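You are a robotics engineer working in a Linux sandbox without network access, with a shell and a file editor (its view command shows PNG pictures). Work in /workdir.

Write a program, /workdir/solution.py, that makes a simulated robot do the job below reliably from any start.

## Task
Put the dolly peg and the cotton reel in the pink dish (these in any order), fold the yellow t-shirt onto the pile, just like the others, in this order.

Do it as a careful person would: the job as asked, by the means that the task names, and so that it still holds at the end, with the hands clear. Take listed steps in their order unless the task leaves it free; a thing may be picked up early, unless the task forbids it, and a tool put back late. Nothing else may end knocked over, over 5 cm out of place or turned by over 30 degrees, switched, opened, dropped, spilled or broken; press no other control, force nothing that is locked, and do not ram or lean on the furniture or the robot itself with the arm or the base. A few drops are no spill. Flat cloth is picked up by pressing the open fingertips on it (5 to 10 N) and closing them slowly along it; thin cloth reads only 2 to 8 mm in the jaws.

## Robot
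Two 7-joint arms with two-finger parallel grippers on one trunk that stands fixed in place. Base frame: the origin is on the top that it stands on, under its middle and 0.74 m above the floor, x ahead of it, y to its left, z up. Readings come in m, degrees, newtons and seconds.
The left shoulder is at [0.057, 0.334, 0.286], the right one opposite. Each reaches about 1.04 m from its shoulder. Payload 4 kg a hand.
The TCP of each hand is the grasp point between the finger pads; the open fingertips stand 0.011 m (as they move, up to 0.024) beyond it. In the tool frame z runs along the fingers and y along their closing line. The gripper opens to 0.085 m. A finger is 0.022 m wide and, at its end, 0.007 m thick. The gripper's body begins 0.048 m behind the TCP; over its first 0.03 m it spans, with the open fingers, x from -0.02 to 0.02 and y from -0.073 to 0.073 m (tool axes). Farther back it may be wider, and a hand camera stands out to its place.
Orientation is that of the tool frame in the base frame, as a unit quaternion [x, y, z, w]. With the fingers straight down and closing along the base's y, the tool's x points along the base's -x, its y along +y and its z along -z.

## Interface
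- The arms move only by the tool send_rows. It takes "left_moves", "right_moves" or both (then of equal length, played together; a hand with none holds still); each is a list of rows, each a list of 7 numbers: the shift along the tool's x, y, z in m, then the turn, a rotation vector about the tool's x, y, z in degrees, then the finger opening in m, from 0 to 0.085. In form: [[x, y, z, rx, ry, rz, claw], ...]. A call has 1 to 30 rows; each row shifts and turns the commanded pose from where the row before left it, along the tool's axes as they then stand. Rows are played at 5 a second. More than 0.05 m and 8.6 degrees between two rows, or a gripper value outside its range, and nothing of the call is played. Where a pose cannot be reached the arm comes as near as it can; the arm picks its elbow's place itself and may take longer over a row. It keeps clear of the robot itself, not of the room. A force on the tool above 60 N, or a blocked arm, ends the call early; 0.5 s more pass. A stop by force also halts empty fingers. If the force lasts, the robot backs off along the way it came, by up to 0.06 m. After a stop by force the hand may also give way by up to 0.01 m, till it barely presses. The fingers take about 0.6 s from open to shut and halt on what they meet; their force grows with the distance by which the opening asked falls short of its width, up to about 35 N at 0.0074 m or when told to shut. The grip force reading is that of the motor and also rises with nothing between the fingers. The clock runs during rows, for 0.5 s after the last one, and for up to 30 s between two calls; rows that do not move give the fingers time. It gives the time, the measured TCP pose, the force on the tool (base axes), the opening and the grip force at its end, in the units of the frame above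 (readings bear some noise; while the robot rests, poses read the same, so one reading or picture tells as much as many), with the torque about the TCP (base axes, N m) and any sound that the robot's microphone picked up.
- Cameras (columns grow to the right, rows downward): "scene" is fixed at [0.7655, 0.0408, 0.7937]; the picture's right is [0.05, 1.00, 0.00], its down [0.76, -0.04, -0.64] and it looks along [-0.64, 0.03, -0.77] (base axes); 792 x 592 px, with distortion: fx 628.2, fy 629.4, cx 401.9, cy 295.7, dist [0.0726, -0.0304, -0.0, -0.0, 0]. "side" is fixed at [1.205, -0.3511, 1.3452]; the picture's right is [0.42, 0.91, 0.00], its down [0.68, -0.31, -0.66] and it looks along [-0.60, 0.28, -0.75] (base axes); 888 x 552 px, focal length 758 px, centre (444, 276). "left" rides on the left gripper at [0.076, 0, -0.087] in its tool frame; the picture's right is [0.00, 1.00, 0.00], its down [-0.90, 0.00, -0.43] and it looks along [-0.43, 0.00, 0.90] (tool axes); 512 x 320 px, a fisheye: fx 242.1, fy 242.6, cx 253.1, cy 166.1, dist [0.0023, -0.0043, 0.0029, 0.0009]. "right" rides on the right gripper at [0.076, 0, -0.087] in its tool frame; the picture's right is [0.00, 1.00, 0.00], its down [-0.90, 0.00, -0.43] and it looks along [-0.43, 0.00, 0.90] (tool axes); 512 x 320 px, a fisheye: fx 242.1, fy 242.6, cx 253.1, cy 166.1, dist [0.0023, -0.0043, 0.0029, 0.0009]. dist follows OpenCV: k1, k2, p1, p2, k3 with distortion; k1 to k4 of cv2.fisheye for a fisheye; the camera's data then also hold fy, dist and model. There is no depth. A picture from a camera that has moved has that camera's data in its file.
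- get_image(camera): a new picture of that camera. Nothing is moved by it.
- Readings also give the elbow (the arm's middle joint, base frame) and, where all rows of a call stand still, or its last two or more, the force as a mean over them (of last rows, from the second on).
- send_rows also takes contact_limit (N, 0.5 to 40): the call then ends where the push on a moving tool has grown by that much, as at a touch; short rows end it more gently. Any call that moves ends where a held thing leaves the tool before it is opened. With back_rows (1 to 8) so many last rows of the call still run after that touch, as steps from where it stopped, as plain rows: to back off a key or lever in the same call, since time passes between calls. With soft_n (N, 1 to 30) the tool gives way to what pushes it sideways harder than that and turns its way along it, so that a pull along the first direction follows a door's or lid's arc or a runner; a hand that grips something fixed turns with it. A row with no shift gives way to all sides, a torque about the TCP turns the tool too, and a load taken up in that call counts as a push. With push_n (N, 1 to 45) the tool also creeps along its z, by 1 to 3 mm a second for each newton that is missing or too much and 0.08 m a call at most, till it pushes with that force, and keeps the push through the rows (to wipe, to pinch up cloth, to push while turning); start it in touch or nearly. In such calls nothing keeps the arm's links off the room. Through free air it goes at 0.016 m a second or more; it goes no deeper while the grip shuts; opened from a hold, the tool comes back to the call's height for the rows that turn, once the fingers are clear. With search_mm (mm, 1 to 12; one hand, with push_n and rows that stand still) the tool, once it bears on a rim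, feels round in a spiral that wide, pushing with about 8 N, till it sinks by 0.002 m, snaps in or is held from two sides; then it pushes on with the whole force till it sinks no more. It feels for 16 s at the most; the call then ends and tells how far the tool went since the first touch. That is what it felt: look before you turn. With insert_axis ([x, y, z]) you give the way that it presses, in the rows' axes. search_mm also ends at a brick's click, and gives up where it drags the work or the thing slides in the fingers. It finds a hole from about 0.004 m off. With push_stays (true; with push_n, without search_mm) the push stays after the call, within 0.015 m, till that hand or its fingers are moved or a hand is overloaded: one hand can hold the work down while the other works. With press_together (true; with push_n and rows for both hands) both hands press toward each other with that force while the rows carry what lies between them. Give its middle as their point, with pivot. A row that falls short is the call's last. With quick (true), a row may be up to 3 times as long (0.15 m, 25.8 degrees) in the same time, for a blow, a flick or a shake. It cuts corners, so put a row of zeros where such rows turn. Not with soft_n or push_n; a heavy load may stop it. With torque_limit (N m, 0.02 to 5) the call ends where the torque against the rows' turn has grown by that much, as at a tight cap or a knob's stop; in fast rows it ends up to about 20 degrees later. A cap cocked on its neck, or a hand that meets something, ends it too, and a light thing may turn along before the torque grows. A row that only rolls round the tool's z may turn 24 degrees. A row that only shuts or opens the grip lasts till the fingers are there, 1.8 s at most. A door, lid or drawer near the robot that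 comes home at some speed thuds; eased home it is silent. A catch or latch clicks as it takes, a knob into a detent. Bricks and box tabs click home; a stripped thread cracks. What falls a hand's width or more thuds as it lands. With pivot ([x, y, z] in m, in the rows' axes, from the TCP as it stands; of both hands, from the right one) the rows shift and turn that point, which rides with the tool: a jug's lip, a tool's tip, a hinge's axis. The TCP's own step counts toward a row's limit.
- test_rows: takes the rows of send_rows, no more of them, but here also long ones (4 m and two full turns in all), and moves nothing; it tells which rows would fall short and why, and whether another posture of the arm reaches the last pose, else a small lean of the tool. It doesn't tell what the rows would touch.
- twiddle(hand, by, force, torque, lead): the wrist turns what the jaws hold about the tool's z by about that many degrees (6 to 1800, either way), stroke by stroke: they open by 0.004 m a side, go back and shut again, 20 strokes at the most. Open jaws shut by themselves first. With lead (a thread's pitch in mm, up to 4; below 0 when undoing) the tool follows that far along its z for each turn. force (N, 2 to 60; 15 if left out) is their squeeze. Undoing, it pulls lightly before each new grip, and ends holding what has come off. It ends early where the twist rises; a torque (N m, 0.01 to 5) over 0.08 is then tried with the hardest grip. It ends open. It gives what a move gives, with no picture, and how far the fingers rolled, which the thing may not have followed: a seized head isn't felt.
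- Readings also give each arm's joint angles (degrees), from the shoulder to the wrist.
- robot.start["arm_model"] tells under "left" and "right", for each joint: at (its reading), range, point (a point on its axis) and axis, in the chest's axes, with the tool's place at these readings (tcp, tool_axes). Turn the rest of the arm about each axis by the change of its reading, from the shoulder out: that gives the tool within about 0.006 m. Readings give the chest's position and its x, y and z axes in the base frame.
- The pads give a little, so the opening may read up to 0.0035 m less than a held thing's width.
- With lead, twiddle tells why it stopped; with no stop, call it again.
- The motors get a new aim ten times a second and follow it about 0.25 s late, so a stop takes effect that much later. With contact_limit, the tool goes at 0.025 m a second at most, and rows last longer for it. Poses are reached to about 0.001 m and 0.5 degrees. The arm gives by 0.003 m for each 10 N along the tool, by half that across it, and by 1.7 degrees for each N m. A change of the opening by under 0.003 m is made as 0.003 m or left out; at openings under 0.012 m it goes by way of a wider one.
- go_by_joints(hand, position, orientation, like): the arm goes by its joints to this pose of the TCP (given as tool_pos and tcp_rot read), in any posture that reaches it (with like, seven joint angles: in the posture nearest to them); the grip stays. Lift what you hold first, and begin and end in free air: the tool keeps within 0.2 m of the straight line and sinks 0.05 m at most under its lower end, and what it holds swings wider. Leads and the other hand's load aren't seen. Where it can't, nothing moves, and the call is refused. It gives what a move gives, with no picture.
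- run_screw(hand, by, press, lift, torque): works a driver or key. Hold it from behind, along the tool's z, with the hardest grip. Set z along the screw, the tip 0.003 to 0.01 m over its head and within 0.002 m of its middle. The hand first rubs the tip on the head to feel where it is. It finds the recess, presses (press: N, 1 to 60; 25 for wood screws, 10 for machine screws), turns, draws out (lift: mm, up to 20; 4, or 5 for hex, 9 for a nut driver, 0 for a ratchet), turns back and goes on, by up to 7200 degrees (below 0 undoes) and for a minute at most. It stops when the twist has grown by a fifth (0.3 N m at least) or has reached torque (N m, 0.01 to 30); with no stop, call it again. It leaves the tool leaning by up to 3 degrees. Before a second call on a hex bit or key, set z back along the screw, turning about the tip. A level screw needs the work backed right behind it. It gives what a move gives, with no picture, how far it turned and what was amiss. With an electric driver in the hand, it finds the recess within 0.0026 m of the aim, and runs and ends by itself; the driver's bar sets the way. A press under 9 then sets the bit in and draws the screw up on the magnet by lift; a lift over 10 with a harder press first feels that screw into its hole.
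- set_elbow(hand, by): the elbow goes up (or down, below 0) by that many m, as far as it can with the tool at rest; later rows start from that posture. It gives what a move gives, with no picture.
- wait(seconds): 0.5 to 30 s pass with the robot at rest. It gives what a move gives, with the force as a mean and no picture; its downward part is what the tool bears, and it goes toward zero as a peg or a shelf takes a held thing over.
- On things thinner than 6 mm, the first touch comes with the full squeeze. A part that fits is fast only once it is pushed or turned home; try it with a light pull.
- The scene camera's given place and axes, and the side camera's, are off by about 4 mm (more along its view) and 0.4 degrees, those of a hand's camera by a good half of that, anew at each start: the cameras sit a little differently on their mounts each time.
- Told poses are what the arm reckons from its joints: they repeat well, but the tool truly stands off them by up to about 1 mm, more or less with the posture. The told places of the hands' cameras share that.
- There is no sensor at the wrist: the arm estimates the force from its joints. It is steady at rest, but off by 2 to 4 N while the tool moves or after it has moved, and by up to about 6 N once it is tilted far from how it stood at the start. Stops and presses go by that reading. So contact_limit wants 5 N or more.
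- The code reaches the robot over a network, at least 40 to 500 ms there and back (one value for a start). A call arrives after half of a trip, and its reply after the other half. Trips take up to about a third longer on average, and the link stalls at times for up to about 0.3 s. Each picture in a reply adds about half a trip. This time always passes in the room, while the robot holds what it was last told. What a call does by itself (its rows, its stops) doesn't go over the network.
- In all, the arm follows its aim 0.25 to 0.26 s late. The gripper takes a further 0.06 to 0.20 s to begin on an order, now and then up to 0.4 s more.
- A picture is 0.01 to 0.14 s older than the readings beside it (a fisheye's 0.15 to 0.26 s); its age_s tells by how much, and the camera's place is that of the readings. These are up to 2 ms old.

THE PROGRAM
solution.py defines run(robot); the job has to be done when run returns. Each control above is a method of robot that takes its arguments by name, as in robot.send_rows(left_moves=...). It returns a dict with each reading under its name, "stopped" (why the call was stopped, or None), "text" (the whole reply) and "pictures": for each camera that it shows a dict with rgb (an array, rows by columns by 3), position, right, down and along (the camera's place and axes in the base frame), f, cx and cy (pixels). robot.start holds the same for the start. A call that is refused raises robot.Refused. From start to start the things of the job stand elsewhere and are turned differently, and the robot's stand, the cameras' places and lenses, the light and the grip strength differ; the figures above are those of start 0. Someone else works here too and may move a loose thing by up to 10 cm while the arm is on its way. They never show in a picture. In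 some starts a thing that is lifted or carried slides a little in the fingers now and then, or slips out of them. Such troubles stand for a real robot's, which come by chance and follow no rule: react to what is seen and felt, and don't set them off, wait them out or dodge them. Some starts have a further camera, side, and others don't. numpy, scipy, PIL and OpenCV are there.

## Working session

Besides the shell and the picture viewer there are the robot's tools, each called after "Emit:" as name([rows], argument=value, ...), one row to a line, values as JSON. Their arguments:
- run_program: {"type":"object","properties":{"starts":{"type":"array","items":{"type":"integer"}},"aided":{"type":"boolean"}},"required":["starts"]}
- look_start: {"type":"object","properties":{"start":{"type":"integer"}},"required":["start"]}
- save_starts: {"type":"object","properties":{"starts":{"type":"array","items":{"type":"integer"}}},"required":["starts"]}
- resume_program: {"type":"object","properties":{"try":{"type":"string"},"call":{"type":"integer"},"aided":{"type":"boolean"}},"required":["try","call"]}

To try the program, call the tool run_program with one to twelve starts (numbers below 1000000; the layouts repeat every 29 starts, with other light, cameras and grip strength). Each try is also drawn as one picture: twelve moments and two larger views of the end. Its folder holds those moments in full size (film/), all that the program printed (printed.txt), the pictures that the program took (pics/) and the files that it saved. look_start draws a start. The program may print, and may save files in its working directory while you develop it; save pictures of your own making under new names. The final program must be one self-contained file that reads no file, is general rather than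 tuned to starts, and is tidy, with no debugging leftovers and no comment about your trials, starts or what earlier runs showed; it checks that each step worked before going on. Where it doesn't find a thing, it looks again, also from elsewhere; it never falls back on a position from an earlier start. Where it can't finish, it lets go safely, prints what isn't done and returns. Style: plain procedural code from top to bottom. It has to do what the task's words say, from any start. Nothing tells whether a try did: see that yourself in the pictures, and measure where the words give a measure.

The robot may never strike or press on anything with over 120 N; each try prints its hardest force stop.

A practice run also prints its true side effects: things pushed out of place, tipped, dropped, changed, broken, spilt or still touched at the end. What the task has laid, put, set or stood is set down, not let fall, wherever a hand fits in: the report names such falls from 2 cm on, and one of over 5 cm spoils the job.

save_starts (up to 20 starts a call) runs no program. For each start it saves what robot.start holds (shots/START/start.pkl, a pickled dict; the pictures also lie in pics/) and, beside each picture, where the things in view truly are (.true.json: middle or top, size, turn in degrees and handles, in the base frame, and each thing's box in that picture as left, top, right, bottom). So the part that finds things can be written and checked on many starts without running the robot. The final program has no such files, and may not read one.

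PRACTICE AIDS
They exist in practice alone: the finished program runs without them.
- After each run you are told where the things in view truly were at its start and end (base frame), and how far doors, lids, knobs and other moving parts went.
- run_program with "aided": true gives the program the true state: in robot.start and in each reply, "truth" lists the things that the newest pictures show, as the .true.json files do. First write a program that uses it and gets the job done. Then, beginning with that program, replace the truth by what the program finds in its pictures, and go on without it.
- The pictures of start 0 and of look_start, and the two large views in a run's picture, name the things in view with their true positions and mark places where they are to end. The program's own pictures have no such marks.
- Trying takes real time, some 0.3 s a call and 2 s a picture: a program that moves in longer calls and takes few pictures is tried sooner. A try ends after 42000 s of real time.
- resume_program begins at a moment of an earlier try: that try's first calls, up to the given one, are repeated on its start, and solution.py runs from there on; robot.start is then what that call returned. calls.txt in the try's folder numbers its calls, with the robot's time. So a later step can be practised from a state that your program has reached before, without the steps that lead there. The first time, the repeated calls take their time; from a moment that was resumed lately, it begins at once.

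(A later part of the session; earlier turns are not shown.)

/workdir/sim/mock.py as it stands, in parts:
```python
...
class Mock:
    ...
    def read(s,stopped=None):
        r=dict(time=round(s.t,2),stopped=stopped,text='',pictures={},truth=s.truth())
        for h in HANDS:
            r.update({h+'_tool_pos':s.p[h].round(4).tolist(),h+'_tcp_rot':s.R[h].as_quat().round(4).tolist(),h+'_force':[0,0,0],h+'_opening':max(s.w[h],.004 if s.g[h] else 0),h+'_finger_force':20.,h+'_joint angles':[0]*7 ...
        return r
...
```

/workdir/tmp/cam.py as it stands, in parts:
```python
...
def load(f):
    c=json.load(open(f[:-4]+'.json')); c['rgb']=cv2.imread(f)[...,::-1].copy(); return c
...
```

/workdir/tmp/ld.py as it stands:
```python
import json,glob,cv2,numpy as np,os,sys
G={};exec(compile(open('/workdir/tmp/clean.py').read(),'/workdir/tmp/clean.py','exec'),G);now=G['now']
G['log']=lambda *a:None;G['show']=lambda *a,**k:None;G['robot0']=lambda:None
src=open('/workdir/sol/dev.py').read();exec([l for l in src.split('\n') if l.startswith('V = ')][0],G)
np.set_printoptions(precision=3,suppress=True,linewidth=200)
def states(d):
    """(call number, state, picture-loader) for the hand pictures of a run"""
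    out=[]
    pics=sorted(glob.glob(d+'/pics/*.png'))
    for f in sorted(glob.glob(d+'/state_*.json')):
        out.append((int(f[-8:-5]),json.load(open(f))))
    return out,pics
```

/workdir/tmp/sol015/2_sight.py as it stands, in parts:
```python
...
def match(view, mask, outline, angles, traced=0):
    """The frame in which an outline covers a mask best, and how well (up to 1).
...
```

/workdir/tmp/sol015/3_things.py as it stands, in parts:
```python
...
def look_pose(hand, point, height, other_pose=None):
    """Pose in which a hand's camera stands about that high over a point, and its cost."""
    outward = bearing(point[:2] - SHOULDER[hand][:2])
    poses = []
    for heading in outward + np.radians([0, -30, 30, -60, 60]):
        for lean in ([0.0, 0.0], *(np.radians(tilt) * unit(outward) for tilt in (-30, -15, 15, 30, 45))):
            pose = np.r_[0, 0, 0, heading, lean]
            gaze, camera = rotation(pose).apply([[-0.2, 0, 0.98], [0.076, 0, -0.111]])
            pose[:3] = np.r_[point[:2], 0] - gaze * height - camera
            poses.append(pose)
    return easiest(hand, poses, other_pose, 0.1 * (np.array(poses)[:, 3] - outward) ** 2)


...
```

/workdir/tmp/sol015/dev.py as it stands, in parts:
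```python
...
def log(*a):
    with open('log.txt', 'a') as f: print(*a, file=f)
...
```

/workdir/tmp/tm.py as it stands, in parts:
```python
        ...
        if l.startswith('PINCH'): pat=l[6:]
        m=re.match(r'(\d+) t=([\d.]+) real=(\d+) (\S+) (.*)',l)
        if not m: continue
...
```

View /workdir/tmp/o.png

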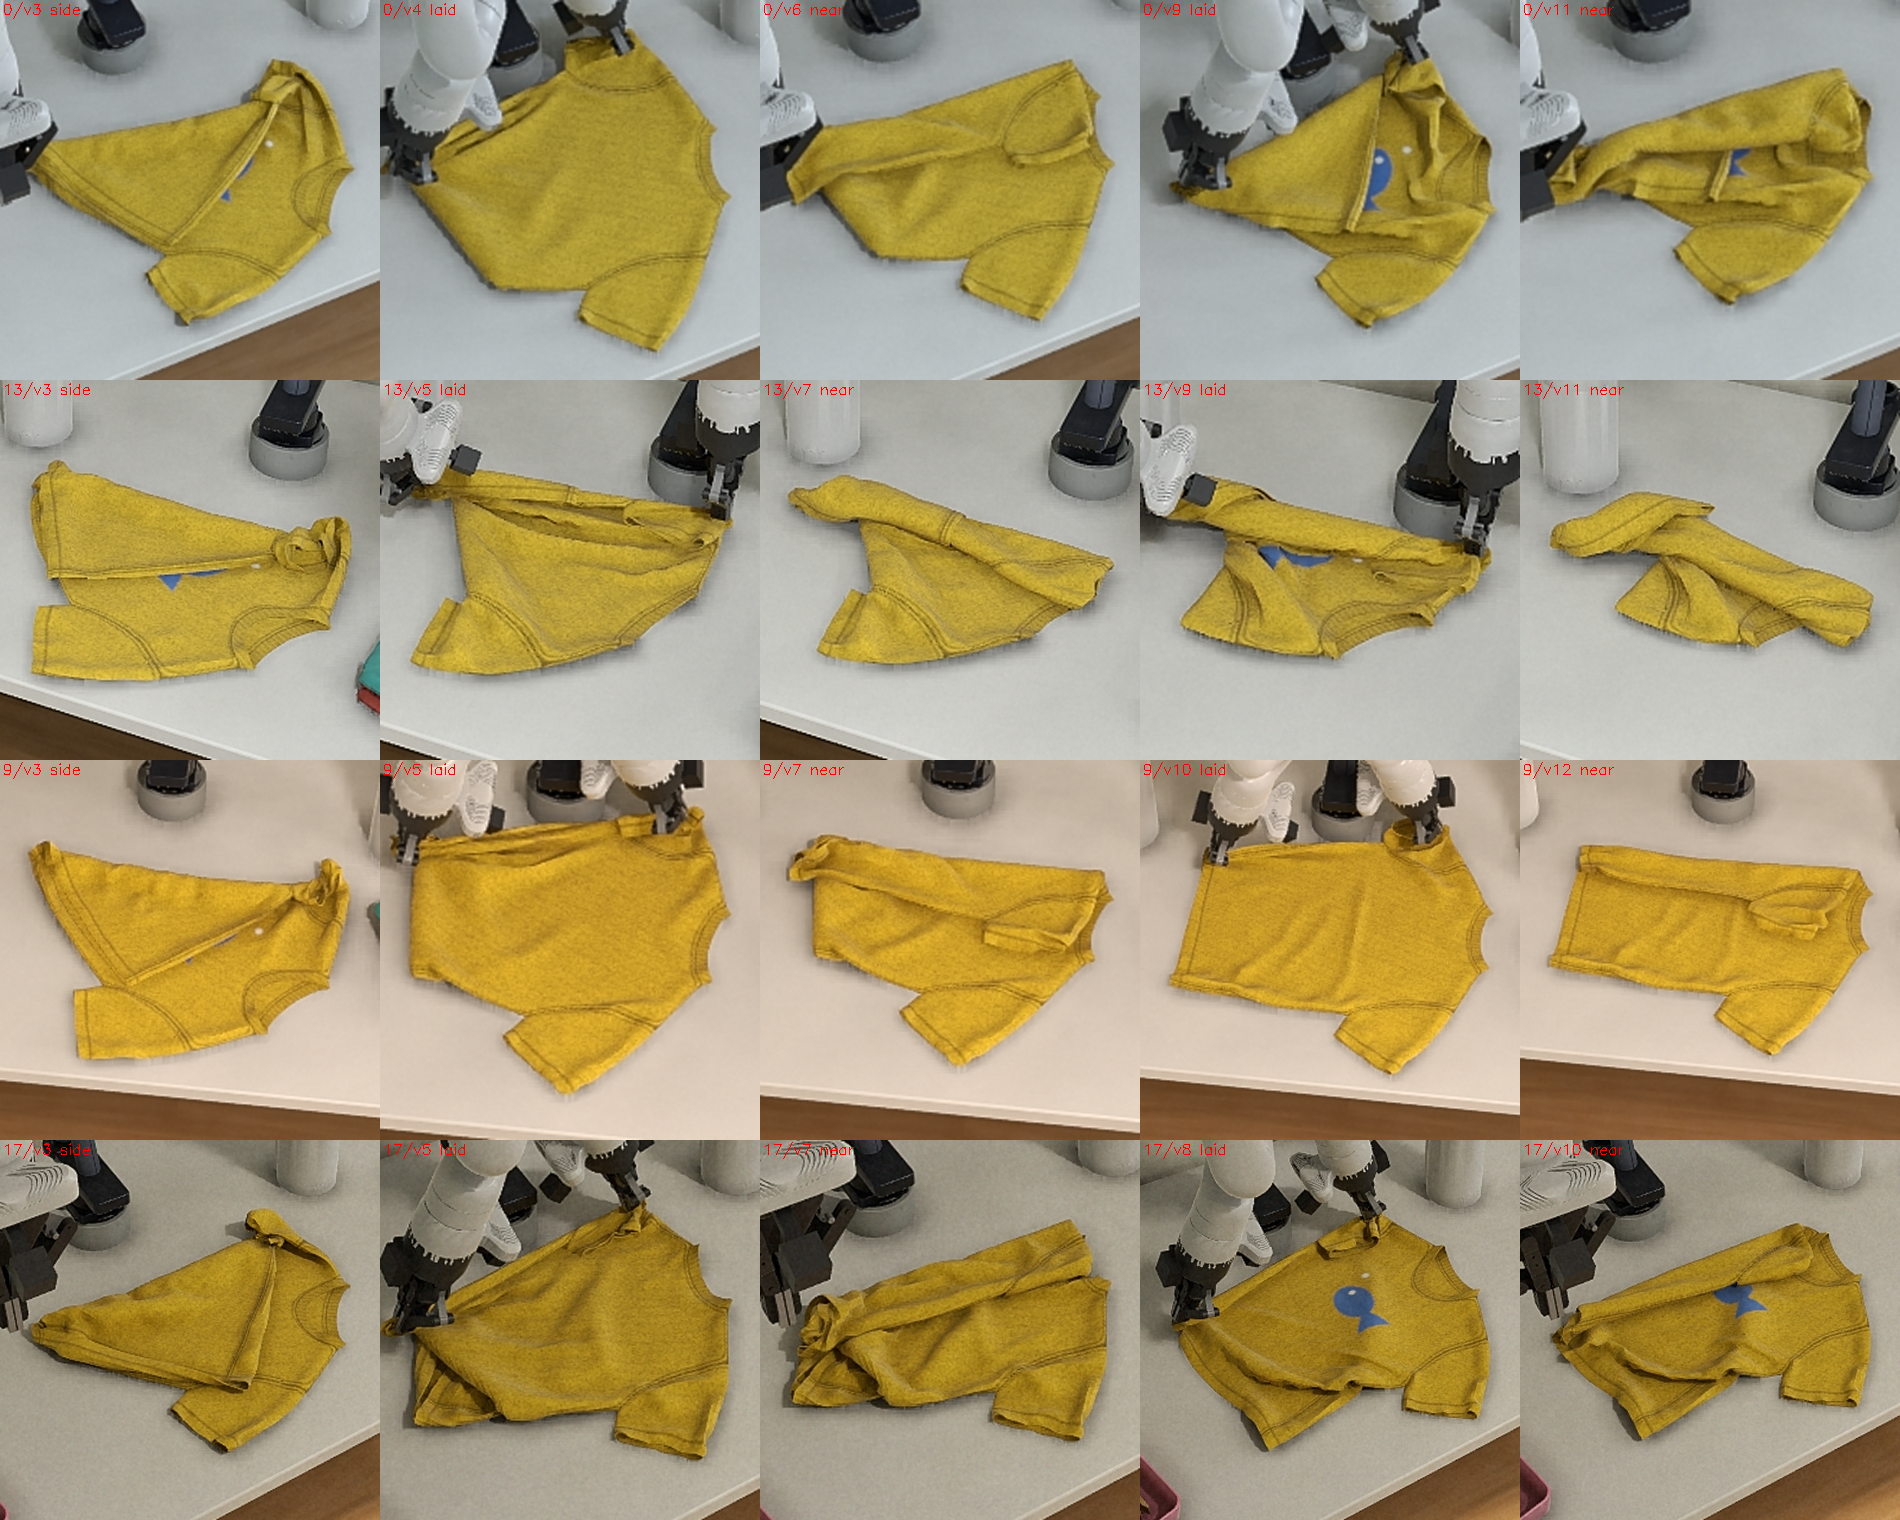

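```bash
cd /workdir/tmp; cat > tr.py <<'EOF'
import glob,ast,numpy as np,sys,re
np.set_printoptions(precision=2,suppress=True,linewidth=200)
def kind(P,neck):
    H,S=P[:2],P[2:]
    # pairs: hem0-tip3? find by data: same side is the nearer on a flat shirt
    near=[i for i in range(4) if P[i,0]<.215+OFF]
    return near
for b in sys.argv[1].split(','):
  for d in sorted(glob.glob(f'/workdir/runs/{b}_start*')):
    L=open(d+'/log.txt').read().split('\n');out=[];last=None;prev=None;ops=[]
    for i,l in enumerate(L):
        if 'push_n' in l and 'pinch/lay_flat' in l:
            ops.append('/'.join(re.search(r' o([\d.-]+)',x)[1][3:] for x in L[i+1:i+3] if re.match(r'\s+[lr] \[',x)))
        if not l.startswith('SHOW'): continue
        t=l.split()[1]
        T=ast.literal_eval(l[l.index('{'):])
        if not T.get('own_corners'): continue
        P=np.array(T['own_corners'])
        if t in('side','near','tee'): prev=(P,l[5:l.index('{')])
        if t=='laid' and prev:
            Q=prev[0]
            dh=np.linalg.norm(Q[0,:2]-Q[1,:2]);ds=np.linalg.norm(Q[2,:2]-Q[3,:2])
            held=np.argsort(P[:2,0])[0] if abs(P[0,0]-P[1,0])>.1 else np.argmax(abs(P[:2,1]-P[2:,1].mean()))
            oh=1-held
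            e=P[oh,:2]-P[held,:2];fs=2+np.argmax(P[2:,0]);es=P[fs,:2]-P[5-fs,:2]
            k='T' if ds>.36 and abs(Q[2,0]-Q[3,0])<.08 and dh>.2 else 'diag' if ds>.33 and abs(Q[2,1]-Q[3,1])>.17 else 'side' 
            sg=np.sign(P[2:,1].mean()-P[held,1])
            out.append(f"   {k:4s} flapz {Q[oh,2]:.3f} pinch {' '.join(ops):22s} -> hem edge ({e[0]:.2f},{e[1]*sg:+.2f}) sleeves ({es[0]:.2f},{es[1]*sg:+.2f}) {'GOOD' if e[0]>.21 and abs(e[1])<.05 and es[0]>.3 else ''}");ops=[]
    print(d[-11:]);print('\n'.join(out))
EOF
python tr.py 013,014,015
```

```text
/013_start0

/013_start1

013_start10

013_start11

013_start13
   side flapz 0.005 pinch 044/032                -> hem edge (0.19,+0.17) sleeves (0.02,-0.04) 
/013_start2
   diag flapz 0.002 pinch 036/032                -> hem edge (0.21,-0.04) sleeves (0.46,-0.08) 
013_start22

/013_start3

/013_start4
   diag flapz 0.017 pinch 032/027                -> hem edge (0.20,-0.03) sleeves (0.45,-0.08) 
/013_start5
   diag flapz 0.004 pinch 032/036                -> hem edge (0.24,+0.01) sleeves (0.44,-0.08) GOOD
   side flapz 0.008 pinch 024/032                -> hem edge (0.25,+0.01) sleeves (0.45,-0.04) GOOD
/013_start6
   side flapz 0.002 pinch 035/065                -> hem edge (0.10,-0.02) sleeves (0.41,-0.13) 
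   side flapz 0.014 pinch 032/035                -> hem edge (0.23,-0.04) sleeves (0.44,-0.15) GOOD
/013_start7

/014_start0
   diag flapz 0.011 pinch 003/038 032            -> hem edge (0.15,+0.17) sleeves (0.40,-0.11) 
   side flapz 0.002 pinch 026/045                -> hem edge (0.18,+0.14) sleeves (0.33,-0.24) 
   side flapz 0.010 pinch 026/035                -> hem edge (0.04,+0.15) sleeves (0.40,-0.17) 
   side flapz 0.001 pinch 032/032                -> hem edge (0.16,+0.16) sleeves (0.34,-0.23) 
/014_start1
   T    flapz 0.003 pinch 036/02                 -> hem edge (0.23,+0.04) sleeves (0.42,-0.08) GOOD
   side flapz 0.004 pinch 028/041                -> hem edge (0.22,-0.05) sleeves (0.43,-0.06) GOOD
   side flapz 0.021 pinch 028/041                -> hem edge (0.26,+0.00) sleeves (0.44,-0.03) GOOD
014_start10
   side flapz 0.002 pinch 024/035                -> hem edge (0.25,+0.02) sleeves (0.42,-0.05) GOOD
   side flapz 0.005 pinch 033/033                -> hem edge (0.24,+0.03) sleeves (0.42,-0.08) GOOD
   side flapz 0.004 pinch 035/ 033               -> hem edge (0.17,-0.01) sleeves (0.41,-0.10) 
   side flapz 0.006 pinch 029/048                -> hem edge (0.23,+0.00) sleeves (0.43,-0.10) GOOD
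014_start11

014_start13
   diag flapz 0.009 pinch 012/044 027            -> hem edge (0.21,-0.01) sleeves (0.38,-0.07) 
   side flapz 0.010 pinch 027/036                -> hem edge (0.23,-0.03) sleeves (0.42,-0.06) GOOD
   side flapz 0.010 pinch 003/032 032            -> hem edge (0.26,+0.01) sleeves (0.39,-0.04) GOOD
   side flapz 0.007 pinch 02/024                 -> hem edge (0.24,+0.01) sleeves (0.42,-0.05) GOOD
   side flapz 0.004 pinch 02/036                 -> hem edge (0.20,-0.04) sleeves (0.42,-0.07) 
   side flapz 0.007 pinch 024/032                -> hem edge (0.25,-0.01) sleeves (0.43,-0.07) GOOD
   side flapz 0.007 pinch 02/041                 -> hem edge (0.24,-0.03) sleeves (0.42,-0.05) GOOD
   side flapz 0.006 pinch 024/032                -> hem edge (0.23,-0.02) sleeves (0.42,-0.06) GOOD
/014_start2
   diag flapz 0.013 pinch 032/028                -> hem edge (0.22,-0.03) sleeves (0.45,-0.07) GOOD
   side flapz 0.012 pinch 04/02                  -> hem edge (0.23,-0.01) sleeves (0.43,-0.06) GOOD
   side flapz 0.007 pinch 04/024                 -> hem edge (0.26,-0.01) sleeves (0.44,-0.04) GOOD
   side flapz 0.004 pinch 028/024                -> hem edge (0.23,+0.01) sleeves (0.43,-0.06) GOOD
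   side flapz 0.005 pinch 032/024                -> hem edge (0.24,-0.03) sleeves (0.43,-0.05) GOOD
   side flapz 0.007 pinch 028/028                -> hem edge (0.23,+0.03) sleeves (0.41,-0.03) GOOD
   side flapz 0.004 pinch 036/024                -> hem edge (0.24,-0.02) sleeves (0.43,-0.06) GOOD
   side flapz 0.004 pinch 032/032                -> hem edge (0.27,+0.01) sleeves (0.42,-0.02) GOOD
014_start22
   diag flapz 0.009 pinch 035/044                -> hem edge (0.19,-0.05) sleeves (0.43,-0.09) 
   side flapz 0.009 pinch 029/04                 -> hem edge (0.25,+0.01) sleeves (0.44,-0.02) GOOD
   side flapz 0.018 pinch 029/053                -> hem edge (0.24,-0.04) sleeves (0.44,-0.04) GOOD
/014_start3
   diag flapz 0.010 pinch 028/032                -> hem edge (0.24,-0.01) sleeves (0.41,-0.07) GOOD
   side flapz 0.014 pinch 021/035                -> hem edge (0.26,+0.00) sleeves (0.43,-0.02) GOOD
   side flapz 0.019 pinch /032 035               -> hem edge (0.26,+0.02) sleeves (0.38,-0.01) GOOD
   side flapz 0.020 pinch 032/038                -> hem edge (0.26,+0.01) sleeves (0.43,-0.02) GOOD
   side flapz 0.011 pinch 028/046                -> hem edge (0.25,-0.01) sleeves (0.44,-0.03) GOOD
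   side flapz 0.018 pinch 024/024                -> hem edge (0.25,+0.01) sleeves (0.42,-0.05) GOOD
   side flapz 0.006 pinch 028/035                -> hem edge (0.23,-0.03) sleeves (0.38,-0.04) GOOD
/014_start4

/014_start5
   diag flapz 0.009 pinch 027/044                -> hem edge (0.17,-0.05) sleeves (0.42,-0.14) 
   side flapz 0.012 pinch 027/036                -> hem edge (0.26,+0.01) sleeves (0.45,-0.05) GOOD
   side flapz 0.018 pinch 024/032                -> hem edge (0.25,-0.01) sleeves (0.43,-0.04) GOOD
/014_start6
   diag flapz 0.011 pinch 024/024                -> hem edge (0.27,+0.01) sleeves (0.43,-0.08) GOOD
/014_start7
   diag flapz 0.008 pinch 032/038                -> hem edge (0.12,-0.04) sleeves (0.41,-0.15) 
   side flapz 0.032 pinch 035/035                -> hem edge (0.27,+0.03) sleeves (0.44,-0.05) GOOD
   side flapz 0.011 pinch 029/035                -> hem edge (0.25,-0.01) sleeves (0.44,-0.06) GOOD
   side flapz 0.018 pinch 032/029                -> hem edge (0.26,+0.02) sleeves (0.43,-0.06) GOOD
   side flapz 0.011 pinch 032/038                -> hem edge (0.25,+0.00) sleeves (0.43,-0.08) GOOD
   side flapz 0.018 pinch 029/035                -> hem edge (0.25,+0.01) sleeves (0.43,-0.05) GOOD
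/015_start0
   diag flapz 0.010 pinch 038/051                -> hem edge (0.10,+0.16) sleeves (0.43,-0.15) 
   side flapz 0.002 pinch /038 006 019           -> hem edge (0.12,+0.13) sleeves (0.32,-0.18) 
   side flapz 0.026 pinch 035/045                -> hem edge (-0.02,+0.16) sleeves (0.39,-0.22) 
015_start10

015_start12
   side flapz 0.022 pinch 043/036                -> hem edge (0.19,+0.15) sleeves (0.02,-0.02) 
015_start13
   diag flapz 0.013 pinch 02/071                 -> hem edge (-0.02,+0.16) sleeves (0.28,-0.22) 
   side flapz 0.013 pinch 024/083                -> hem edge (-0.04,+0.13) sleeves (0.15,-0.20) 
015_start14
   diag flapz 0.003 pinch 034/023                -> hem edge (0.13,+0.19) sleeves (0.27,+0.34) 
015_start15
   diag flapz 0.011 pinch 028/032                -> hem edge (0.26,-0.00) sleeves (0.39,-0.05) GOOD
   side flapz 0.006 pinch 032/ 036               -> hem edge (0.26,+0.01) sleeves (0.35,-0.03) GOOD
015_start17
   diag flapz 0.014 pinch /043 031               -> hem edge (0.10,-0.00) sleeves (0.33,-0.12) 
   side flapz 0.022 pinch 025/031                -> hem edge (0.24,+0.01) sleeves (0.35,-0.05) GOOD
   side flapz 0.022 pinch 025/04                 -> hem edge (0.23,-0.01) sleeves (0.36,-0.06) GOOD
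015_start19
   side flapz 0.005 pinch 032/036                -> hem edge (0.23,-0.02) sleeves (0.43,-0.11) GOOD
   side flapz 0.018 pinch 032/028                -> hem edge (0.26,+0.01) sleeves (0.44,-0.02) GOOD
015_start26
   side flapz 0.009 pinch 016/048 035/032        -> hem edge (0.21,-0.03) sleeves (0.18,+0.12) 
   side flapz 0.002 pinch 035/024                -> hem edge (0.22,-0.03) sleeves (0.39,-0.07) GOOD
/015_start4
   T    flapz 0.015 pinch 032/024                -> hem edge (0.29,+0.02) sleeves (0.46,-0.02) GOOD
   side flapz 0.021 pinch 073/019                -> hem edge (0.28,+0.03) sleeves (0.39,+0.02) GOOD
   side flapz 0.016 pinch 041/032                -> hem edge (0.27,+0.01) sleeves (0.44,-0.05) GOOD
   side flapz 0.007 pinch 024/032                -> hem edge (0.27,+0.03) sleeves (0.42,-0.01) GOOD
/015_start8
   T    flapz 0.010 pinch 036/036                -> hem edge (0.29,+0.03) sleeves (0.44,+0.01) GOOD
   side flapz 0.019 pinch 036/021                -> hem edge (0.27,+0.02) sleeves (0.42,+0.02) GOOD
/015_start9
   diag flapz 0.009 pinch /047 036               -> hem edge (0.13,+0.14) sleeves (0.40,-0.11) 
   side flapz 0.009 pinch 022/043 032/043        -> hem edge (0.24,-0.01) sleeves (0.44,-0.04) GOOD
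```

```bash
cd /workdir/tmp; cat > ends.py <<'EOF'
import glob,ast,numpy as np,sys,re
np.set_printoptions(precision=3,suppress=True,linewidth=200)
for b in sys.argv[1].split(','):
  for d in sorted(glob.glob(f'/workdir/runs/{b}_start*')):
    L=open(d+'/log.txt').read().split('\n');o=[]
    for l in L:
        if l.startswith('SHOW') and l.split()[1] in('folded','end','near'):
            T=ast.literal_eval(l[l.index('{'):]);o.append(f"{l[5:l.index('{')]}z={T['top_z']} open={T['lies_open']}")
        if l.startswith('END'): o.append(l)
    if any('folded' in x for x in o): print(d[-11:],' | '.join(o[max(0,[i for i,x in enumerate(o) if 'folded' in x][0]-1):]))
EOF
python ends.py 013,014,015; cd ../runs; for d in 014_start5 014_start22 015_start19; do echo == $d; awk '/^spots/{p=1} p' $d/log.txt | grep -vE "take_picture|show/" | cut -c1-260 | head -44; done
```

```text
/013_start2 folded 0.180 0.412 0.96 z=0.036 open=0.5 | folded 0.190 0.208 0.98 z=0.052 open=0.28 | end 0.196 0.249 0.88 z=0.103 open=0.34 | END [ 0.022 -0.037  0.007  0.071] 7.789199829101562
/014_start2 folded 0.196 0.405 0.97 z=0.044 open=0.54
014_start22 folded 0.178 0.412 0.93 z=0.033 open=0.48 | folded 0.183 0.201 0.97 z=0.04 open=0.26 | end 0.183 0.195 0.84 z=0.087 open=0.25 | END [-0.006 -0.021  0.016 -0.002] -3.4540405273437873
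/014_start3 folded 0.186 0.418 0.98 z=0.037 open=0.52
/014_start5 folded 0.183 0.416 0.97 z=0.033 open=0.52 | folded 0.187 0.201 0.98 z=0.042 open=0.26 | folded 0.186 0.203 0.99 z=0.035 open=0.26 | folded 0.191 0.201 0.96 z=0.039 open=0.26 | end 0.194 0.209 0.87 z=0.079 open=0.28 | END [ 0.002  0.003  0.025 -0.01 ] -6.8011093139648855
/014_start6 folded 0.186 0.392 0.97 z=0.043 open=0.5 | folded 0.187 0.188 0.97 z=0.052 open=0.26 | folded 0.192 0.182 0.97 z=0.053 open=0.25
/014_start7 folded 0.182 0.406 0.98 z=0.036 open=0.52
015_start15 near 0.91 0.412 z=0.034 open=0.7 | folded 0.175 0.414 1.00 z=0.035 open=0.51 | folded 0.184 0.200 0.97 z=0.055 open=0.27 | end 0.184 0.198 0.99 z=0.083 open=0.27 | END [ 0.03  -0.017 -0.012  0.006] 5.800579071044923
015_start17 near 0.89 0.415 z=0.033 open=0.7 | folded 0.177 0.402 0.96 z=0.039 open=0.49
015_start19 near 0.93 0.424 z=0.023 open=0.74 | folded 0.175 0.418 1.01 z=0.033 open=0.51 | folded 0.183 0.206 0.99 z=0.039 open=0.27
/015_start8 near 0.94 0.426 z=0.03 open=0.74 | folded 0.180 0.423 1.00 z=0.033 open=0.53 | folded 0.187 0.205 0.98 z=0.05 open=0.26
/015_start9 near 0.92 0.418 z=0.028 open=0.72 | folded 0.178 0.412 0.98 z=0.03 open=0.52
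== 014_start5
spots [-0.071 -0.078  0.073 -0.079] 0.18682020406521027 0.20120208078070223
pair 0.47 right [ 0.387  0.125  0.012 -0.243 -0.445 -0.055] -> [ 0.239  0.46   0.062 -1.833] left [ 0.244  0.115  0.012  0.211 -0.171 -0.2  ] -> [ 0.276  0.599  0.062 -1.833]
202 t=405.6 real=6482 pinch/put_on_pile/fold_shirt {'right_moves': 14, 'left_moves': 14}
      l [0.2471, 0.1188, 0.0375] F[0.2, -1.7, -0.2] o0.0624 g0.1 q[22, 33, -14, 137, -29, 15, -17]
      r [0.4007, 0.1272, 0.04] F[0.7, -0.6, -1.3] o0.0621 g0.1 q[45, 66, 1, 50, -16, 85, -54]
203 t=413.4 real=6869 pinch/put_on_pile/fold_shirt {'right_moves': 4, 'left_moves': 4, 'push_n': 8}
      l [0.246, 0.1156, 0.0311] F[2.1, -4.0, 9.1] o0.0048 g37.7 q[21, 34, -15, 137, -30, 14, -16]
      r [0.3929, 0.1272, 0.0275] F[1.5, -1.8, 8.5] o0.0024 g37.5 q[46, 66, 1, 52, -16, 83, -54]
204 t=415.5 real=6963 carry/put_on_pile/fold_shirt {'right_moves': 4, 'left_moves': 4}
      l [0.2505, 0.0421, 0.1053] F[1.4, -0.6, -0.8] o0.0044 g37.5 q[60, 24, 9, 122, -13, 37, -50]
      r [0.4006, 0.0457, 0.101] F[1.2, -1.8, -0.7] o0.002 g38.4 q[34, 48, -4, 77, -17, 69, -36]
SHOW lifted 1462 1862 {'centre': [0.318, 0.028, 0.026], 'own_corners': [[0.33, 0.08, 0.09], [0.272, 0.073, 0.081], [0.349, 0.089, 0.008], [0.309, 0.052, 0.015]], 'neck': [0.288, 0.105, 0.056], 'lies_open': 0.22, 'top_z': 0.111}
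208 t=418.0 real=7069 carry/lay_down/put_on_pile {'right_moves': 4, 'left_moves': 4}
      l [0.2415, 0.1152, 0.0481] F[1.1, -3.1, 1.0] o0.0044 g38.2 q[62, 27, 12, 137, -10, 16, -50]
      r [0.3949, 0.1261, 0.0473] F[-0.4, -1.1, 0.4] o0.002 g37.7 q[47, 61, 0, 58, -13, 77, -48]
SHOW down {'centre': [0.316, 0.049, 0.014], 'own_corners': [[0.348, 0.156, 0.004], [0.267, 0.143, 0.024], [0.353, 0.093, 0.005], [0.309, 0.062, 0.015]], 'neck': [0.288, 0.146, 0.002], 'lies_open': 0.25, 'top_z': 0.056}
210 t=419.5 real=7118 let_go/lay_down/put_on_pile {'left_moves': 1, 'right_moves': 1}
      l [0.2416, 0.1152, 0.0481] F[0.8, -2.1, 1.2] o0.0304 g0.0 q[62, 28, 12, 137, -10, 16, -50]
      r [0.3946, 0.1262, 0.048] F[0.3, -0.9, 0.1] o0.0299 g0.0 q[47, 61, 0, 58, -13, 77, -48]
211 t=421.4 real=7151 let_go/lay_down/put_on_pile {'left_moves': 3, 'right_moves': 3}
      l [0.2394, 0.1331, 0.1577] F[1.3, -1.0, -0.4] o0.0304 g0.0 q[68, 8, 20, 131, 0, 41, -58]
      r [0.4069, 0.1485, 0.1571] F[0.0, -1.2, -1.2] o0.0299 g0.0 q[48, 58, 0, 42, -13, 94, -53]
212 t=425.3 real=7161 look_over/look_at_folded/put_on_pile {'left_moves': 13, 'right_moves': 13}
      l [0.3277, 0.0355, 0.3242] F[1.4, -2.3, -2.3] o0.0 g27.7 q[58, 13, 14, 89, -3, 79, 4]
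      r [0.4606, -0.3383, 0.3866] F[0.4, 0.5, -1.1] o0.0 g28.9 q[7, 12, 11, 79, -2, 90, -1]
214 t=427.1 real=7168 look_over/look_at_folded/put_on_pile {'left_moves': 2, 'right_moves': 2}
      l [0.2799, 0.0864, 0.3245] F[1.0, -0.9, -1.1] o0.0 g27.9 q[59, 3, 12, 101, -1, 77, 2]
      r [0.4601, -0.2615, 0.3836] F[-0.5, 0.3, 1.0] o0.0 g28.7 q[15, 12, 7, 78, -1, 89, -8]
SHOW folded 0.186 0.203 0.99 {'centre': [0.316, 0.05, 0.012], 'own_corners': [[0.348, 0.156, 0.004], [0.281, 0.16, 0.002], [0.353, 0.093, 0.005], [0.31, 0.062, 0.015]], 'neck': [0.288, 0.146, 0.002], 'lies_open': 0.26, 'top_z': 0.035}
spots [-0.066 -0.072  0.072 -0.077] 0.1861890866178377 0.20288721351718714
pair 0.57 right [ 0.376  0.132  0.012 -0.389 -0.52   0.019] -> [ 0.243  0.462  0.062 -1.833] left [ 0.238  0.126  0.012  0.378 -0.258 -0.296] -> [ 0.279  0.596  0.062 -1.833]
217 t=431.5 real=7189 pinch/put_on_pile/fold_shirt {'right_moves': 13, 'left_moves': 13}
      l [0.2442, 0.1327, 0.0379] F[1.4, -1.3, 0.8] o0.0624 g0.1 q[28, 34, 8, 138, -59, 30, 14]
      r [0.3877, 0.1327, 0.0407] F[1.5, -1.3, -1.1] o0.0621 g0.0 q[44, 66, 1, 52, -22, 85, -59]
218 t=439.2 real=7548 pinch/put_on_pile/fold_shirt {'right_moves': 4, 'left_moves': 4, 'push_n': 8}
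      l [0.2421, 0.1281, 0.0307] F[3.7, -2.2, 8.4] o0.0065 g18.8 q[26, 35, 5, 138, -63, 28, 18]
      r [0.3792, 0.1331, 0.0294] F[0.4, -3.6, 9.6] o0.006 g18.0 q[44, 67, 0, 53, -22, 83, -59]
219 t=441.5 real=7669 carry/put_on_pile/fold_shirt {'right_moves': 4, 'left_moves': 4}
      l [0.2438, 0.0526, 0.1052] F[2.9, -1.5, -0.3] o0.006 g16.4 q[77, 21, 33, 130, -35, 31, -31]
      r [0.3898, 0.0589, 0.102] F[-0.5, -1.7, -0.5] o0.0048 g37.1 q[40, 48, 0, 77, -17, 69, -43]
SHOW lifted 705 1861 {'centre': [0.323, 0.031, 0.031], 'own_corners': [[0.349, 0.083, 0.064], [0.27, 0.085, 0.078], [0.361, 0.076, 0.037], [0.318, 0.058, 0.019]], 'neck': [0.293, 0.112, 0.071], 'lies_open': 0.2, 'top_z': 0.11}
223 t=443.5 real=7788 carry/lay_down/put_on_pile {'right_moves': 4, 'left_moves': 4}
      l [0.239, 0.1268, 0.0483] F[3.8, -2.1, -0.4] o0.006 g16.0 q[64, 29, 25, 137, -41, 24, -17]
      r [0.3857, 0.1306, 0.0455] F[0.0, -1.2, -0.5] o0.0048 g37.7 q[45, 60, 0, 60, -17, 75, -50]
== 014_start22
spots [-0.071 -0.071  0.072 -0.076] 0.18254086013685916 0.20130074063736594
pair 0.45 right [ 0.382  0.103  0.012 -0.524 -0.453  0.054] -> [ 0.271  0.542  0.062 -1.702] left [ 0.239  0.115  0.012  0.244 -0.227 -0.242] -> [ 0.29   0.684  0.062 -1.702]
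175 t=384.7 real=6956 pinch/put_on_pile/fold_shirt {'right_moves': 12, 'left_moves': 12}
      l [0.243, 0.121, 0.038] F[-0.4, 0.3, 1.7] o0.062 g0.0 q[29, 33, 2, 136, -51, 25, 8]
      r [0.3917, 0.1034, 0.0408] F[1.1, -1.0, -0.8] o0.062 g0.0 q[40, 60, -3, 64, -17, 74, -64]
176 t=393.5 real=7390 pinch/put_on_pile/fold_shirt {'right_moves': 4, 'left_moves': 4, 'push_n': 8}
      l [0.242, 0.1184, 0.0315] F[2.3, 1.2, 7.3] o0.0079 g8.6 q[28, 34, 0, 137, -53, 23, 10]
      r [0.3836, 0.1058, 0.0317] F[-0.3, -1.3, 8.9] o0.0079 g20.4 q[41, 61, -3, 65, -18, 73, -64]
177 t=395.1 real=7479 carry/put_on_pile/fold_shirt {'right_moves': 4, 'left_moves': 4}
      l [0.2337, 0.0419, 0.106] F[2.1, 0.4, -0.8] o0.0064 g5.1 q[69, 19, 19, 132, -29, 24, -32]
      r [0.3832, 0.0251, 0.1027] F[-1.5, 0.5, 1.6] o0.0068 g18.5 q[34, 39, -6, 94, -14, 52, -48]
SHOW lifted 0 1824 {'centre': [0.314, -0.003, 0.034], 'own_corners': [[0.365, 0.042, 0.088], [0.295, 0.052, 0.088], [0.355, 0.016, 0.041], [0.318, 0.017, 0.051]], 'neck': [0.307, 0.054, 0.088], 'lies_open': 0.18, 'top_z': 0.113}
181 t=402.7 real=7856 carry/put_on_pile/fold_shirt {'right_moves': 29, 'left_moves': 29}
      l [0.4711, 0.6606, 0.2788] F[0.8, -0.6, -0.5] o0.0059 g4.8 q[105, -60, 83, 71, 62, 104, 96]
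      r [0.4478, 0.5001, 0.2673] F[-0.1, 1.7, 2.9] o0.0059 g16.3 q[63, 61, 14, 37, -46, 37, -134]
SHOW over {'centre': [0.457, 0.584, 0.175], 'own_corners': [[0.459, 0.533, 0.271], [0.481, 0.599, 0.255], [0.457, 0.544, 0.195], [0.44, 0.594, 0.191]], 'neck': [0.485, 0.591, 0.257], 'lies_open': 0.09, 'top_z': 0.285}
183 t=406.0 real=8029 carry/lay_down/put_on_pile {'right_moves': 12, 'left_moves': 12}
      l [0.2917, 0.682, 0.0871] F[0.5, -0.3, 1.3] o0.0064 g5.5 q[81, -72, 90, 110, 74, 90, 87]
      r [0.2742, 0.5256, 0.082] F[1.7, 0.1, 4.1] o0.0059 g16.2 q[73, 70, 8, 45, -48, 31, -135]
SHOW down {'centre': [0.345, 0.594, 0.059], 'own_corners': [[0.282, 0.558, 0.08], [0.296, 0.624, 0.068], [0.319, 0.553, 0.056], [0.335, 0.606, 0.046]], 'neck': [0.293, 0.618, 0.078], 'lies_open': 0.2, 'top_z': 0.092}
185 t=407.4 real=8128 let_go/lay_down/put_on_pile {'left_moves': 1, 'right_moves': 1}
      l [0.2914, 0.6821, 0.087] F[-1.0, 0.6, 1.2] o0.0299 g0.1 q[81, -72, 90, 110, 74, 90, 87]
      r [0.2734, 0.525, 0.0797] F[0.4, 0.1, 4.4] o0.0299 g0.1 q[73, 70, 8, 45, -48, 31, -135]
186 t=409.4 real=8205 let_go/lay_down/put_on_pile {'left_moves': 3, 'right_moves': 3}
      l [0.2949, 0.6809, 0.1968] F[1.2, 1.1, 0.0] o0.0304 g0.1 q[81, -63, 81, 101, 63, 98, 93]
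      r [0.2768, 0.4868, 0.1896] F[1.4, 1.1, 2.2] o0.0299 g0.1 q[72, 56, 10, 54, -46, 36, -137]
187 t=413.9 real=8223 look_over/lies_neatly/fold_shirt {'left_moves': 19, 'right_moves': 19}
      l [0.3293, 0.6129, 0.3248] F[-0.1, 1.2, 1.3] o0.0 g15.7 q[78, -26, 101, 92, 26, 84, -25]
      r [0.4609, -0.2609, 0.3848] F[-1.2, 0.6, 1.4] o0.0 g16.1 q[21, 13, 15, 78, -3, 90, -6]
188 t=420.1 real=8247 stand_up/unwind/look_over/lies_neatly {'hand': 'left'}
      l [0.329, 0.6125, 0.3247] F[0.9, -1.1, 0.5] o0.0 g16.0 q[-42, 11, 6, 91, -1, 78, 1]
190 t=421.4 real=8255 look_over/lies_neatly/fold_shirt {'left_moves': 2, 'right_moves': 2}
      l [0.2889, 0.5711, 0.3248] F[0.2, 0.0, 0.1] o0.0 g15.4 q[-42, 4, 5, 100, -1, 77, 1]
      r [0.4599, -0.2604, 0.3839] F[-0.7, 0.6, 1.2] o0.0 g16.3 q[21, 12, 15, 78, -3, 89, -6]
SHOW end 0.183 0.195 0.84 {'centre': [0.345, 0.593, 0.058], 'own_corners': [[0.24, 0.574, 0.069], [0.277, 0.623, 0.063], [0.322, 0.553, 0.056], [0.336, 0.606, 0.046]], 'neck': [0.268, 0.617, 0.065], 'lies_open': 0.25, 'top_z': 0.087}
END [-0.006 -0.021  0.016 -0.002] -3.4540405273437873
AGAIN
193 t=424.4 real=8269 rest/fold_shirt {'left_moves': 9}
      l [0.4603, 0.2592, 0.3841] F[0.6, -0.1, 0.3] o0.0 g15.8 q[-9, 15, -26, 77, 6, 90, -16]
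194 t=426.7 real=8279 stand_up/unwind/rest/fold_shirt {'hand': 'left'}
      l [0.4602, 0.259, 0.3843] F[0.5, 0.7, 0.4] o0.0 g15.5 q[17, 13, 9, 78, -2, 90, -8]
197 t=430.4 real=8296 look_at/find/find_shirt {'left_moves': 9}
      l [0.3309, 0.6289, 0.3232] F[0.0, 0.1, -1.2] o0.0 g15.4 q[-22, 14, 34, 90, -8, 79, 9]
near shirt ((array([0.329, 0.588]), np.float64(2.9962825950317997)), np.float64(0.9795975666822648))
== 015_start19
spots [-0.07  -0.073  0.072 -0.074] 0.18282083845714095 0.20553811033866887
pair 0.77 right [ 0.237 -0.116  0.012 -0.666 -0.328  0.487] -> [0.273 0.436 0.062 1.833] left [ 0.379 -0.12   0.012  0.451 -0.393  0.01 ] -> [0.236 0.573 0.062 1.833]
172 t=372.1 real=9476 pinch/put_on_pile/fold_shirt {'right_moves': 14, 'left_moves': 14}
      l [0.3887, -0.1216, 0.0386] F[-0.5, 0.6, 0.5] o0.062 g0.0 q[48, 61, 5, 60, -20, 77, -63]
      r [0.245, -0.1256, 0.0371] F[3.7, 1.2, -0.9] o0.062 g0.0 q[12, 40, 0, 137, -64, 35, 13]
173 t=380.4 real=9997 pinch/put_on_pile/fold_shirt {'right_moves': 4, 'left_moves': 4, 'push_n': 8}
      l [0.3812, -0.121, 0.0309] F[-3.3, 1.7, 10.1] o0.008 g16.6 q[48, 62, 5, 61, -20, 76, -63]
      r [0.2437, -0.1194, 0.0311] F[6.8, 1.9, 9.3] o0.0072 g16.3 q[12, 41, -2, 137, -68, 33, 16]
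174 t=382.3 real=10109 carry/put_on_pile/fold_shirt {'right_moves': 6, 'left_moves': 6}
      l [0.3862, -0.0428, 0.1029] F[-1.7, -1.5, 0.2] o0.0072 g13.5 q[45, 42, 4, 86, -15, 61, -48]
      r [0.2379, -0.0444, 0.1045] F[4.0, 1.0, -2.1] o0.0064 g14.2 q[79, 22, 31, 129, -29, 30, -48]
SHOW lifted 0 1826 {'centre': [0.316, -0.011, 0.034], 'own_corners': [[0.258, -0.058, 0.106], [0.345, -0.068, 0.092], [0.292, -0.029, 0.046], [0.36, -0.03, 0.034]], 'neck': [0.316, -0.072, 0.094], 'lies_open': 0.18, 'top_z': 0.113}
178 t=389.1 real=10457 carry/put_on_pile/fold_shirt {'right_moves': 27, 'left_moves': 27}
      l [0.4126, 0.6206, 0.2822] F[0.1, -3.5, 0.9] o0.0068 g12.9 q[-16, 27, 38, 81, -16, 82, -51]
      r [0.44, 0.4669, 0.2739] F[2.0, 3.6, -2.6] o0.0048 g32.0 q[54, 58, -20, 38, 4, 40, 45]
SHOW over {'centre': [0.422, 0.563, 0.189], 'own_corners': [[0.434, 0.488, 0.291], [0.439, 0.586, 0.268], [0.425, 0.536, 0.212], [0.412, 0.601, 0.203]], 'neck': [0.446, 0.561, 0.274], 'lies_open': 0.09, 'top_z': 0.293}
shift [-0.002  0.007  0.     0.   ]
180 t=392.7 real=10665 carry/lay_down/put_on_pile {'right_moves': 13, 'left_moves': 13}
      l [0.2356, 0.5833, 0.0863] F[2.9, -2.8, 2.3] o0.0072 g14.1 q[-32, 28, 33, 125, -24, 40, -23]
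      r [0.2721, 0.4349, 0.0851] F[1.6, 5.8, -0.7] o0.0048 g32.2 q[72, 67, -9, 38, 8, 56, 28]
tilt [(np.float64(-0.06639485492625999), np.float64(0.1999999999999997)), (np.float64(0.1621113823177801), np.float64(0.2999999999999996))]
Traceback (most recent call last):
  File "solution.py", line 1440, in run
    try: _run(SPY)
         ~~~~^^^^^
  File "solution.py", line 1392, in run
    if undone or not fold_shirt(robot):
                     ~~~~~~~~~~^^^^^^^
  File "solution.py", line 1375, in fold_shirt
    if put_on_pile(robot) and lies_neatly(robot):
       ~~~~~~~~~~~^^^^^^^
  File "solution.py", line 1319, in put_on_pile
    return lay_down(robot, {hand: way[-5:] + shift for hand, way in ways.items()}, 0.025, V["sweep3"], V["tilt"])
  File "solution.py", line 913, in lay_down
    move(robot, {hand: [(pose, None)] for hand, pose in poses.items()})
    ~~~~^^^^^^^^^^^^^^^^^^^^^^^^^^^^^^^^^^^^^^^^^^^^^^^^^^^^^^^^^^^^^^^
  File "solution.py", line 217, in move
    reply = note(robot.send_rows(**{hand + "_moves": rows[hand][:30].tolist() for hand in ways}, **options))
                 ~~~~~~~~~~~~~~~^^^^^^^^^^^^^^^^^^^^^^^^^^^^^^^^^^^^^^^^^^^^^^^^^^^^^^^^^^^^^^^^^^^^^^^^^^^
  File "solution.py", line 1415, in call
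    if _time.time() - _T0 > V.get('limit', 7000): raise TimeoutError
                                                  ^^^^^^^^^^^^^^^^^^
TimeoutError
```

```bash
cd /workdir/tmp; cat > xf.py <<'EOF'
from ld import *
import re,ast
rot=G['rotation'];unit=G['unit']
for r in sys.argv[1:]:
    d='/workdir/runs/'+r;L=open(d+'/log.txt').read().split('\n');print('==',r)
    take=None;on=False;n=0
    for i,l in enumerate(L):
        m=re.match(r'(\d+) t=',l)
        if m: n=int(m[1])
        if l.startswith('spots'): on=True;print(l);k=i
        if on and l.startswith('pair'):
            v=[np.array(x.split(),float) for x in re.findall(r'\[([^\]]*)\]',l)];h=re.findall(r'left|right',l);take={h[0]:v[0],h[1]:v[2]};last={h[0]:v[1],h[1]:v[3]}
            c0=take['left'][:2]-take['right'][:2];c0/=np.linalg.norm(c0)
            print('  take lean cross',{h:round(float(take[h][4:]@c0),2) for h in take})
        if l.startswith('SHOW folded'): T0=ast.literal_eval(l[l.index('{'):])
        if on and l.startswith('SHOW') and l.split()[1] in('lifted','over','down','end'):
            t=l.split()[1];T=ast.literal_eval(l[l.index('{'):])
            if t!='end':
                P={h:np.array(p) for h,p in json.load(open(d+'/state_%03d.json'%n))['poses'].items()}
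            c=P['left'][:2]-P['right'][:2];span=np.linalg.norm(c);c/=span;mid=(P['left'][:3]+P['right'][:3])/2;a=np.array([c[1],-c[0]])
            if t=='lifted': m0=(take['left'][:2]+take['right'][:2])/2;print('  before: centre %.3f neck %.3f'%((np.array(T0['centre'][:2])-m0)@c0,(np.array(T0['neck'][:2])-m0)@c0))
            hinge={h:(rot(P[h])*rot(take[h]).inv()).apply([0,0,-1])[0] for h in P}
            print(f'  {t:6s} span {span:.3f} centre cross %.3f along %.3f z %.3f| neck %.3f %.3f %.3f| lean cross'%((np.array(T['centre'][:2])-mid[:2])@c,(np.array(T['centre'][:2])-mid[:2])@a,T['centre'][2]-mid[2],(np.array(T['neck'][:2])-mid[:2])@c,(np.array(T['neck'][:2])-mid[:2])@a,T['neck'][2]-mid[2]),{h:round(float(P[h][4:]@c),2) for h in P},'along',{h:round(float(P[h][4:]@a),2) for h in P},'hinge',{h:round(float(hinge[h][:2]@c),2) for h in P})
        if l.startswith('END'): print(l);on=False
EOF
python xf.py 013_start2 014_start5 014_start22 015_start15 015_start19 014_start6
```

```text
== 013_start2
END [ 0.022 -0.037  0.007  0.071] 7.789199829101562
== 014_start5
spots [-0.071 -0.078  0.073 -0.079] 0.18682020406521027 0.20120208078070223
  take lean cross {'right': 0.45, 'left': 0.18}
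  before: centre 0.002 neck 0.017
  lifted span 0.143 centre cross 0.003 along -0.017 z -0.054| neck 0.029 0.062 -0.024| lean cross {'left': 0.07, 'right': 0.38} along {'left': -0.03, 'right': 0.14} hinge {'left': -0.13, 'right': -0.06}
  down   span 0.145 centre cross 0.003 along -0.071 z -0.010| neck 0.025 0.027 -0.022| lean cross {'left': -0.04, 'right': 0.34} along {'left': 0.02, 'right': -0.02} hinge {'left': -0.23, 'right': -0.1}
spots [-0.066 -0.072  0.072 -0.077] 0.1861890866178377 0.20288721351718714
  take lean cross {'right': 0.52, 'left': 0.27}
  before: centre -0.006 neck 0.018
  lifted span 0.139 centre cross -0.008 along -0.025 z -0.049| neck 0.015 0.058 -0.009| lean cross {'left': 0.02, 'right': 0.34} along {'left': -0.13, 'right': 0.1} hinge {'left': -0.28, 'right': -0.18}
  down   span 0.139 centre cross -0.014 along -0.064 z -0.010| neck 0.015 0.029 -0.022| lean cross {'left': 0.06, 'right': 0.4} along {'left': -0.02, 'right': 0.04} hinge {'left': -0.23, 'right': -0.12}
spots [-0.072 -0.062  0.078 -0.077] 0.19116099548849266 0.201101611635219
  take lean cross {'right': 0.41, 'left': 0.37}
  before: centre -0.010 neck 0.019
  lifted span 0.151 centre cross -0.012 along -0.027 z -0.045| neck 0.007 0.039 0.001| lean cross {'left': 0.03, 'right': 0.22} along {'left': -0.1, 'right': 0.12} hinge {'left': -0.43, 'right': -0.18}
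  over   span 0.149 centre cross -0.015 along -0.003 z -0.071| neck 0.009 0.043 -0.024| lean cross {'left': -0.06, 'right': 0.68} along {'left': 0.01, 'right': -0.23} hinge {'left': -0.57, 'right': 0.32}
  down   span 0.151 centre cross -0.018 along 0.060 z -0.005| neck 0.007 0.031 0.010| lean cross {'left': 0.04, 'right': 0.62} along {'left': -0.06, 'right': -0.26} hinge {'left': -0.49, 'right': 0.26}
  end    span 0.151 centre cross -0.019 along 0.054 z -0.008| neck 0.013 -0.016 -0.009| lean cross {'left': 0.04, 'right': 0.62} along {'left': -0.06, 'right': -0.26} hinge {'left': -0.49, 'right': 0.26}
END [ 0.002  0.003  0.025 -0.01 ] -6.8011093139648855
== 014_start22
spots [-0.071 -0.071  0.072 -0.076] 0.18254086013685916 0.20130074063736594
  take lean cross {'right': 0.46, 'left': 0.21}
  before: centre -0.006 neck 0.004
  lifted span 0.145 centre cross -0.010 along -0.036 z -0.047| neck 0.000 0.021 0.007| lean cross {'left': -0.02, 'right': 0.22} along {'left': -0.17, 'right': 0.15} hinge {'left': -0.26, 'right': -0.23}
  over   span 0.143 centre cross -0.006 along -0.003 z -0.079| neck 0.005 0.023 0.003| lean cross {'left': -0.01, 'right': 0.94} along {'left': 0.02, 'right': 0.03} hinge {'left': -0.28, 'right': 0.48}
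  down   span 0.142 centre cross -0.011 along 0.066 z -0.005| neck 0.007 0.011 0.014| lean cross {'left': 0.03, 'right': 0.76} along {'left': -0.09, 'right': -0.16} hinge {'left': -0.25, 'right': 0.33}
  end    span 0.142 centre cross -0.012 along 0.066 z -0.006| neck 0.003 -0.014 0.001| lean cross {'left': 0.03, 'right': 0.76} along {'left': -0.09, 'right': -0.16} hinge {'left': -0.25, 'right': 0.33}
END [-0.006 -0.021  0.016 -0.002] -3.4540405273437873
== 015_start15
spots [-0.072 -0.072  0.075 -0.07 ] 0.18374452168520505 0.2004756530589064
  take lean cross {'right': -0.39, 'left': -0.33}
  before: centre -0.005 neck -0.002
  lifted span 0.146 centre cross 0.008 along -0.042 z -0.042| neck -0.001 0.034 -0.005| lean cross {'left': -0.08, 'right': -0.34} along {'left': 0.01, 'right': -1.07} hinge {'left': 0.25, 'right': 0.17}
  over   span 0.144 centre cross 0.014 along -0.001 z -0.064| neck 0.001 0.017 0.025| lean cross {'left': -0.01, 'right': 0.56} along {'left': -0.03, 'right': 0.0} hinge {'left': 0.27, 'right': 0.92}
  down   span 0.147 centre cross 0.015 along 0.061 z -0.004| neck 0.006 0.016 0.022| lean cross {'left': 0.0, 'right': 0.2} along {'left': -0.4, 'right': 0.19} hinge {'left': 0.28, 'right': 0.73}
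  end    span 0.147 centre cross 0.016 along 0.057 z -0.007| neck 0.002 -0.027 -0.014| lean cross {'left': 0.0, 'right': 0.2} along {'left': -0.4, 'right': 0.19} hinge {'left': 0.28, 'right': 0.73}
END [ 0.03  -0.017 -0.012  0.006] 5.800579071044923
== 015_start19
spots [-0.07  -0.073  0.072 -0.074] 0.18282083845714095 0.20553811033866887
  take lean cross {'right': -0.34, 'left': -0.39}
  before: centre 0.001 neck 0.003
  lifted span 0.143 centre cross 0.006 along -0.032 z -0.046| neck 0.007 0.029 0.014| lean cross {'left': -0.22, 'right': 0.0} along {'left': 0.05, 'right': -0.1} hinge {'left': 0.17, 'right': 0.43}
  over   span 0.139 centre cross 0.012 along -0.003 z -0.069| neck 0.005 0.020 0.016| lean cross {'left': -0.04, 'right': 0.74} along {'left': -0.05, 'right': 0.36} hinge {'left': 0.31, 'right': 0.92}
== 014_start6
spots [-0.071 -0.06   0.072 -0.067] 0.18707558024897764 0.1881891113314924
  take lean cross {'right': 0.52, 'left': 0.27}
  before: centre -0.004 neck -0.009
  lifted span 0.144 centre cross -0.001 along -0.010 z -0.048| neck 0.014 0.053 -0.013| lean cross {'left': 0.03, 'right': 0.28} along {'left': -0.16, 'right': 0.1} hinge {'left': -0.27, 'right': -0.24}
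  down   span 0.145 centre cross -0.004 along -0.053 z -0.010| neck 0.006 0.042 -0.014| lean cross {'left': 0.03, 'right': 0.33} along {'left': 0.0, 'right': -0.03} hinge {'left': -0.27, 'right': -0.19}
```

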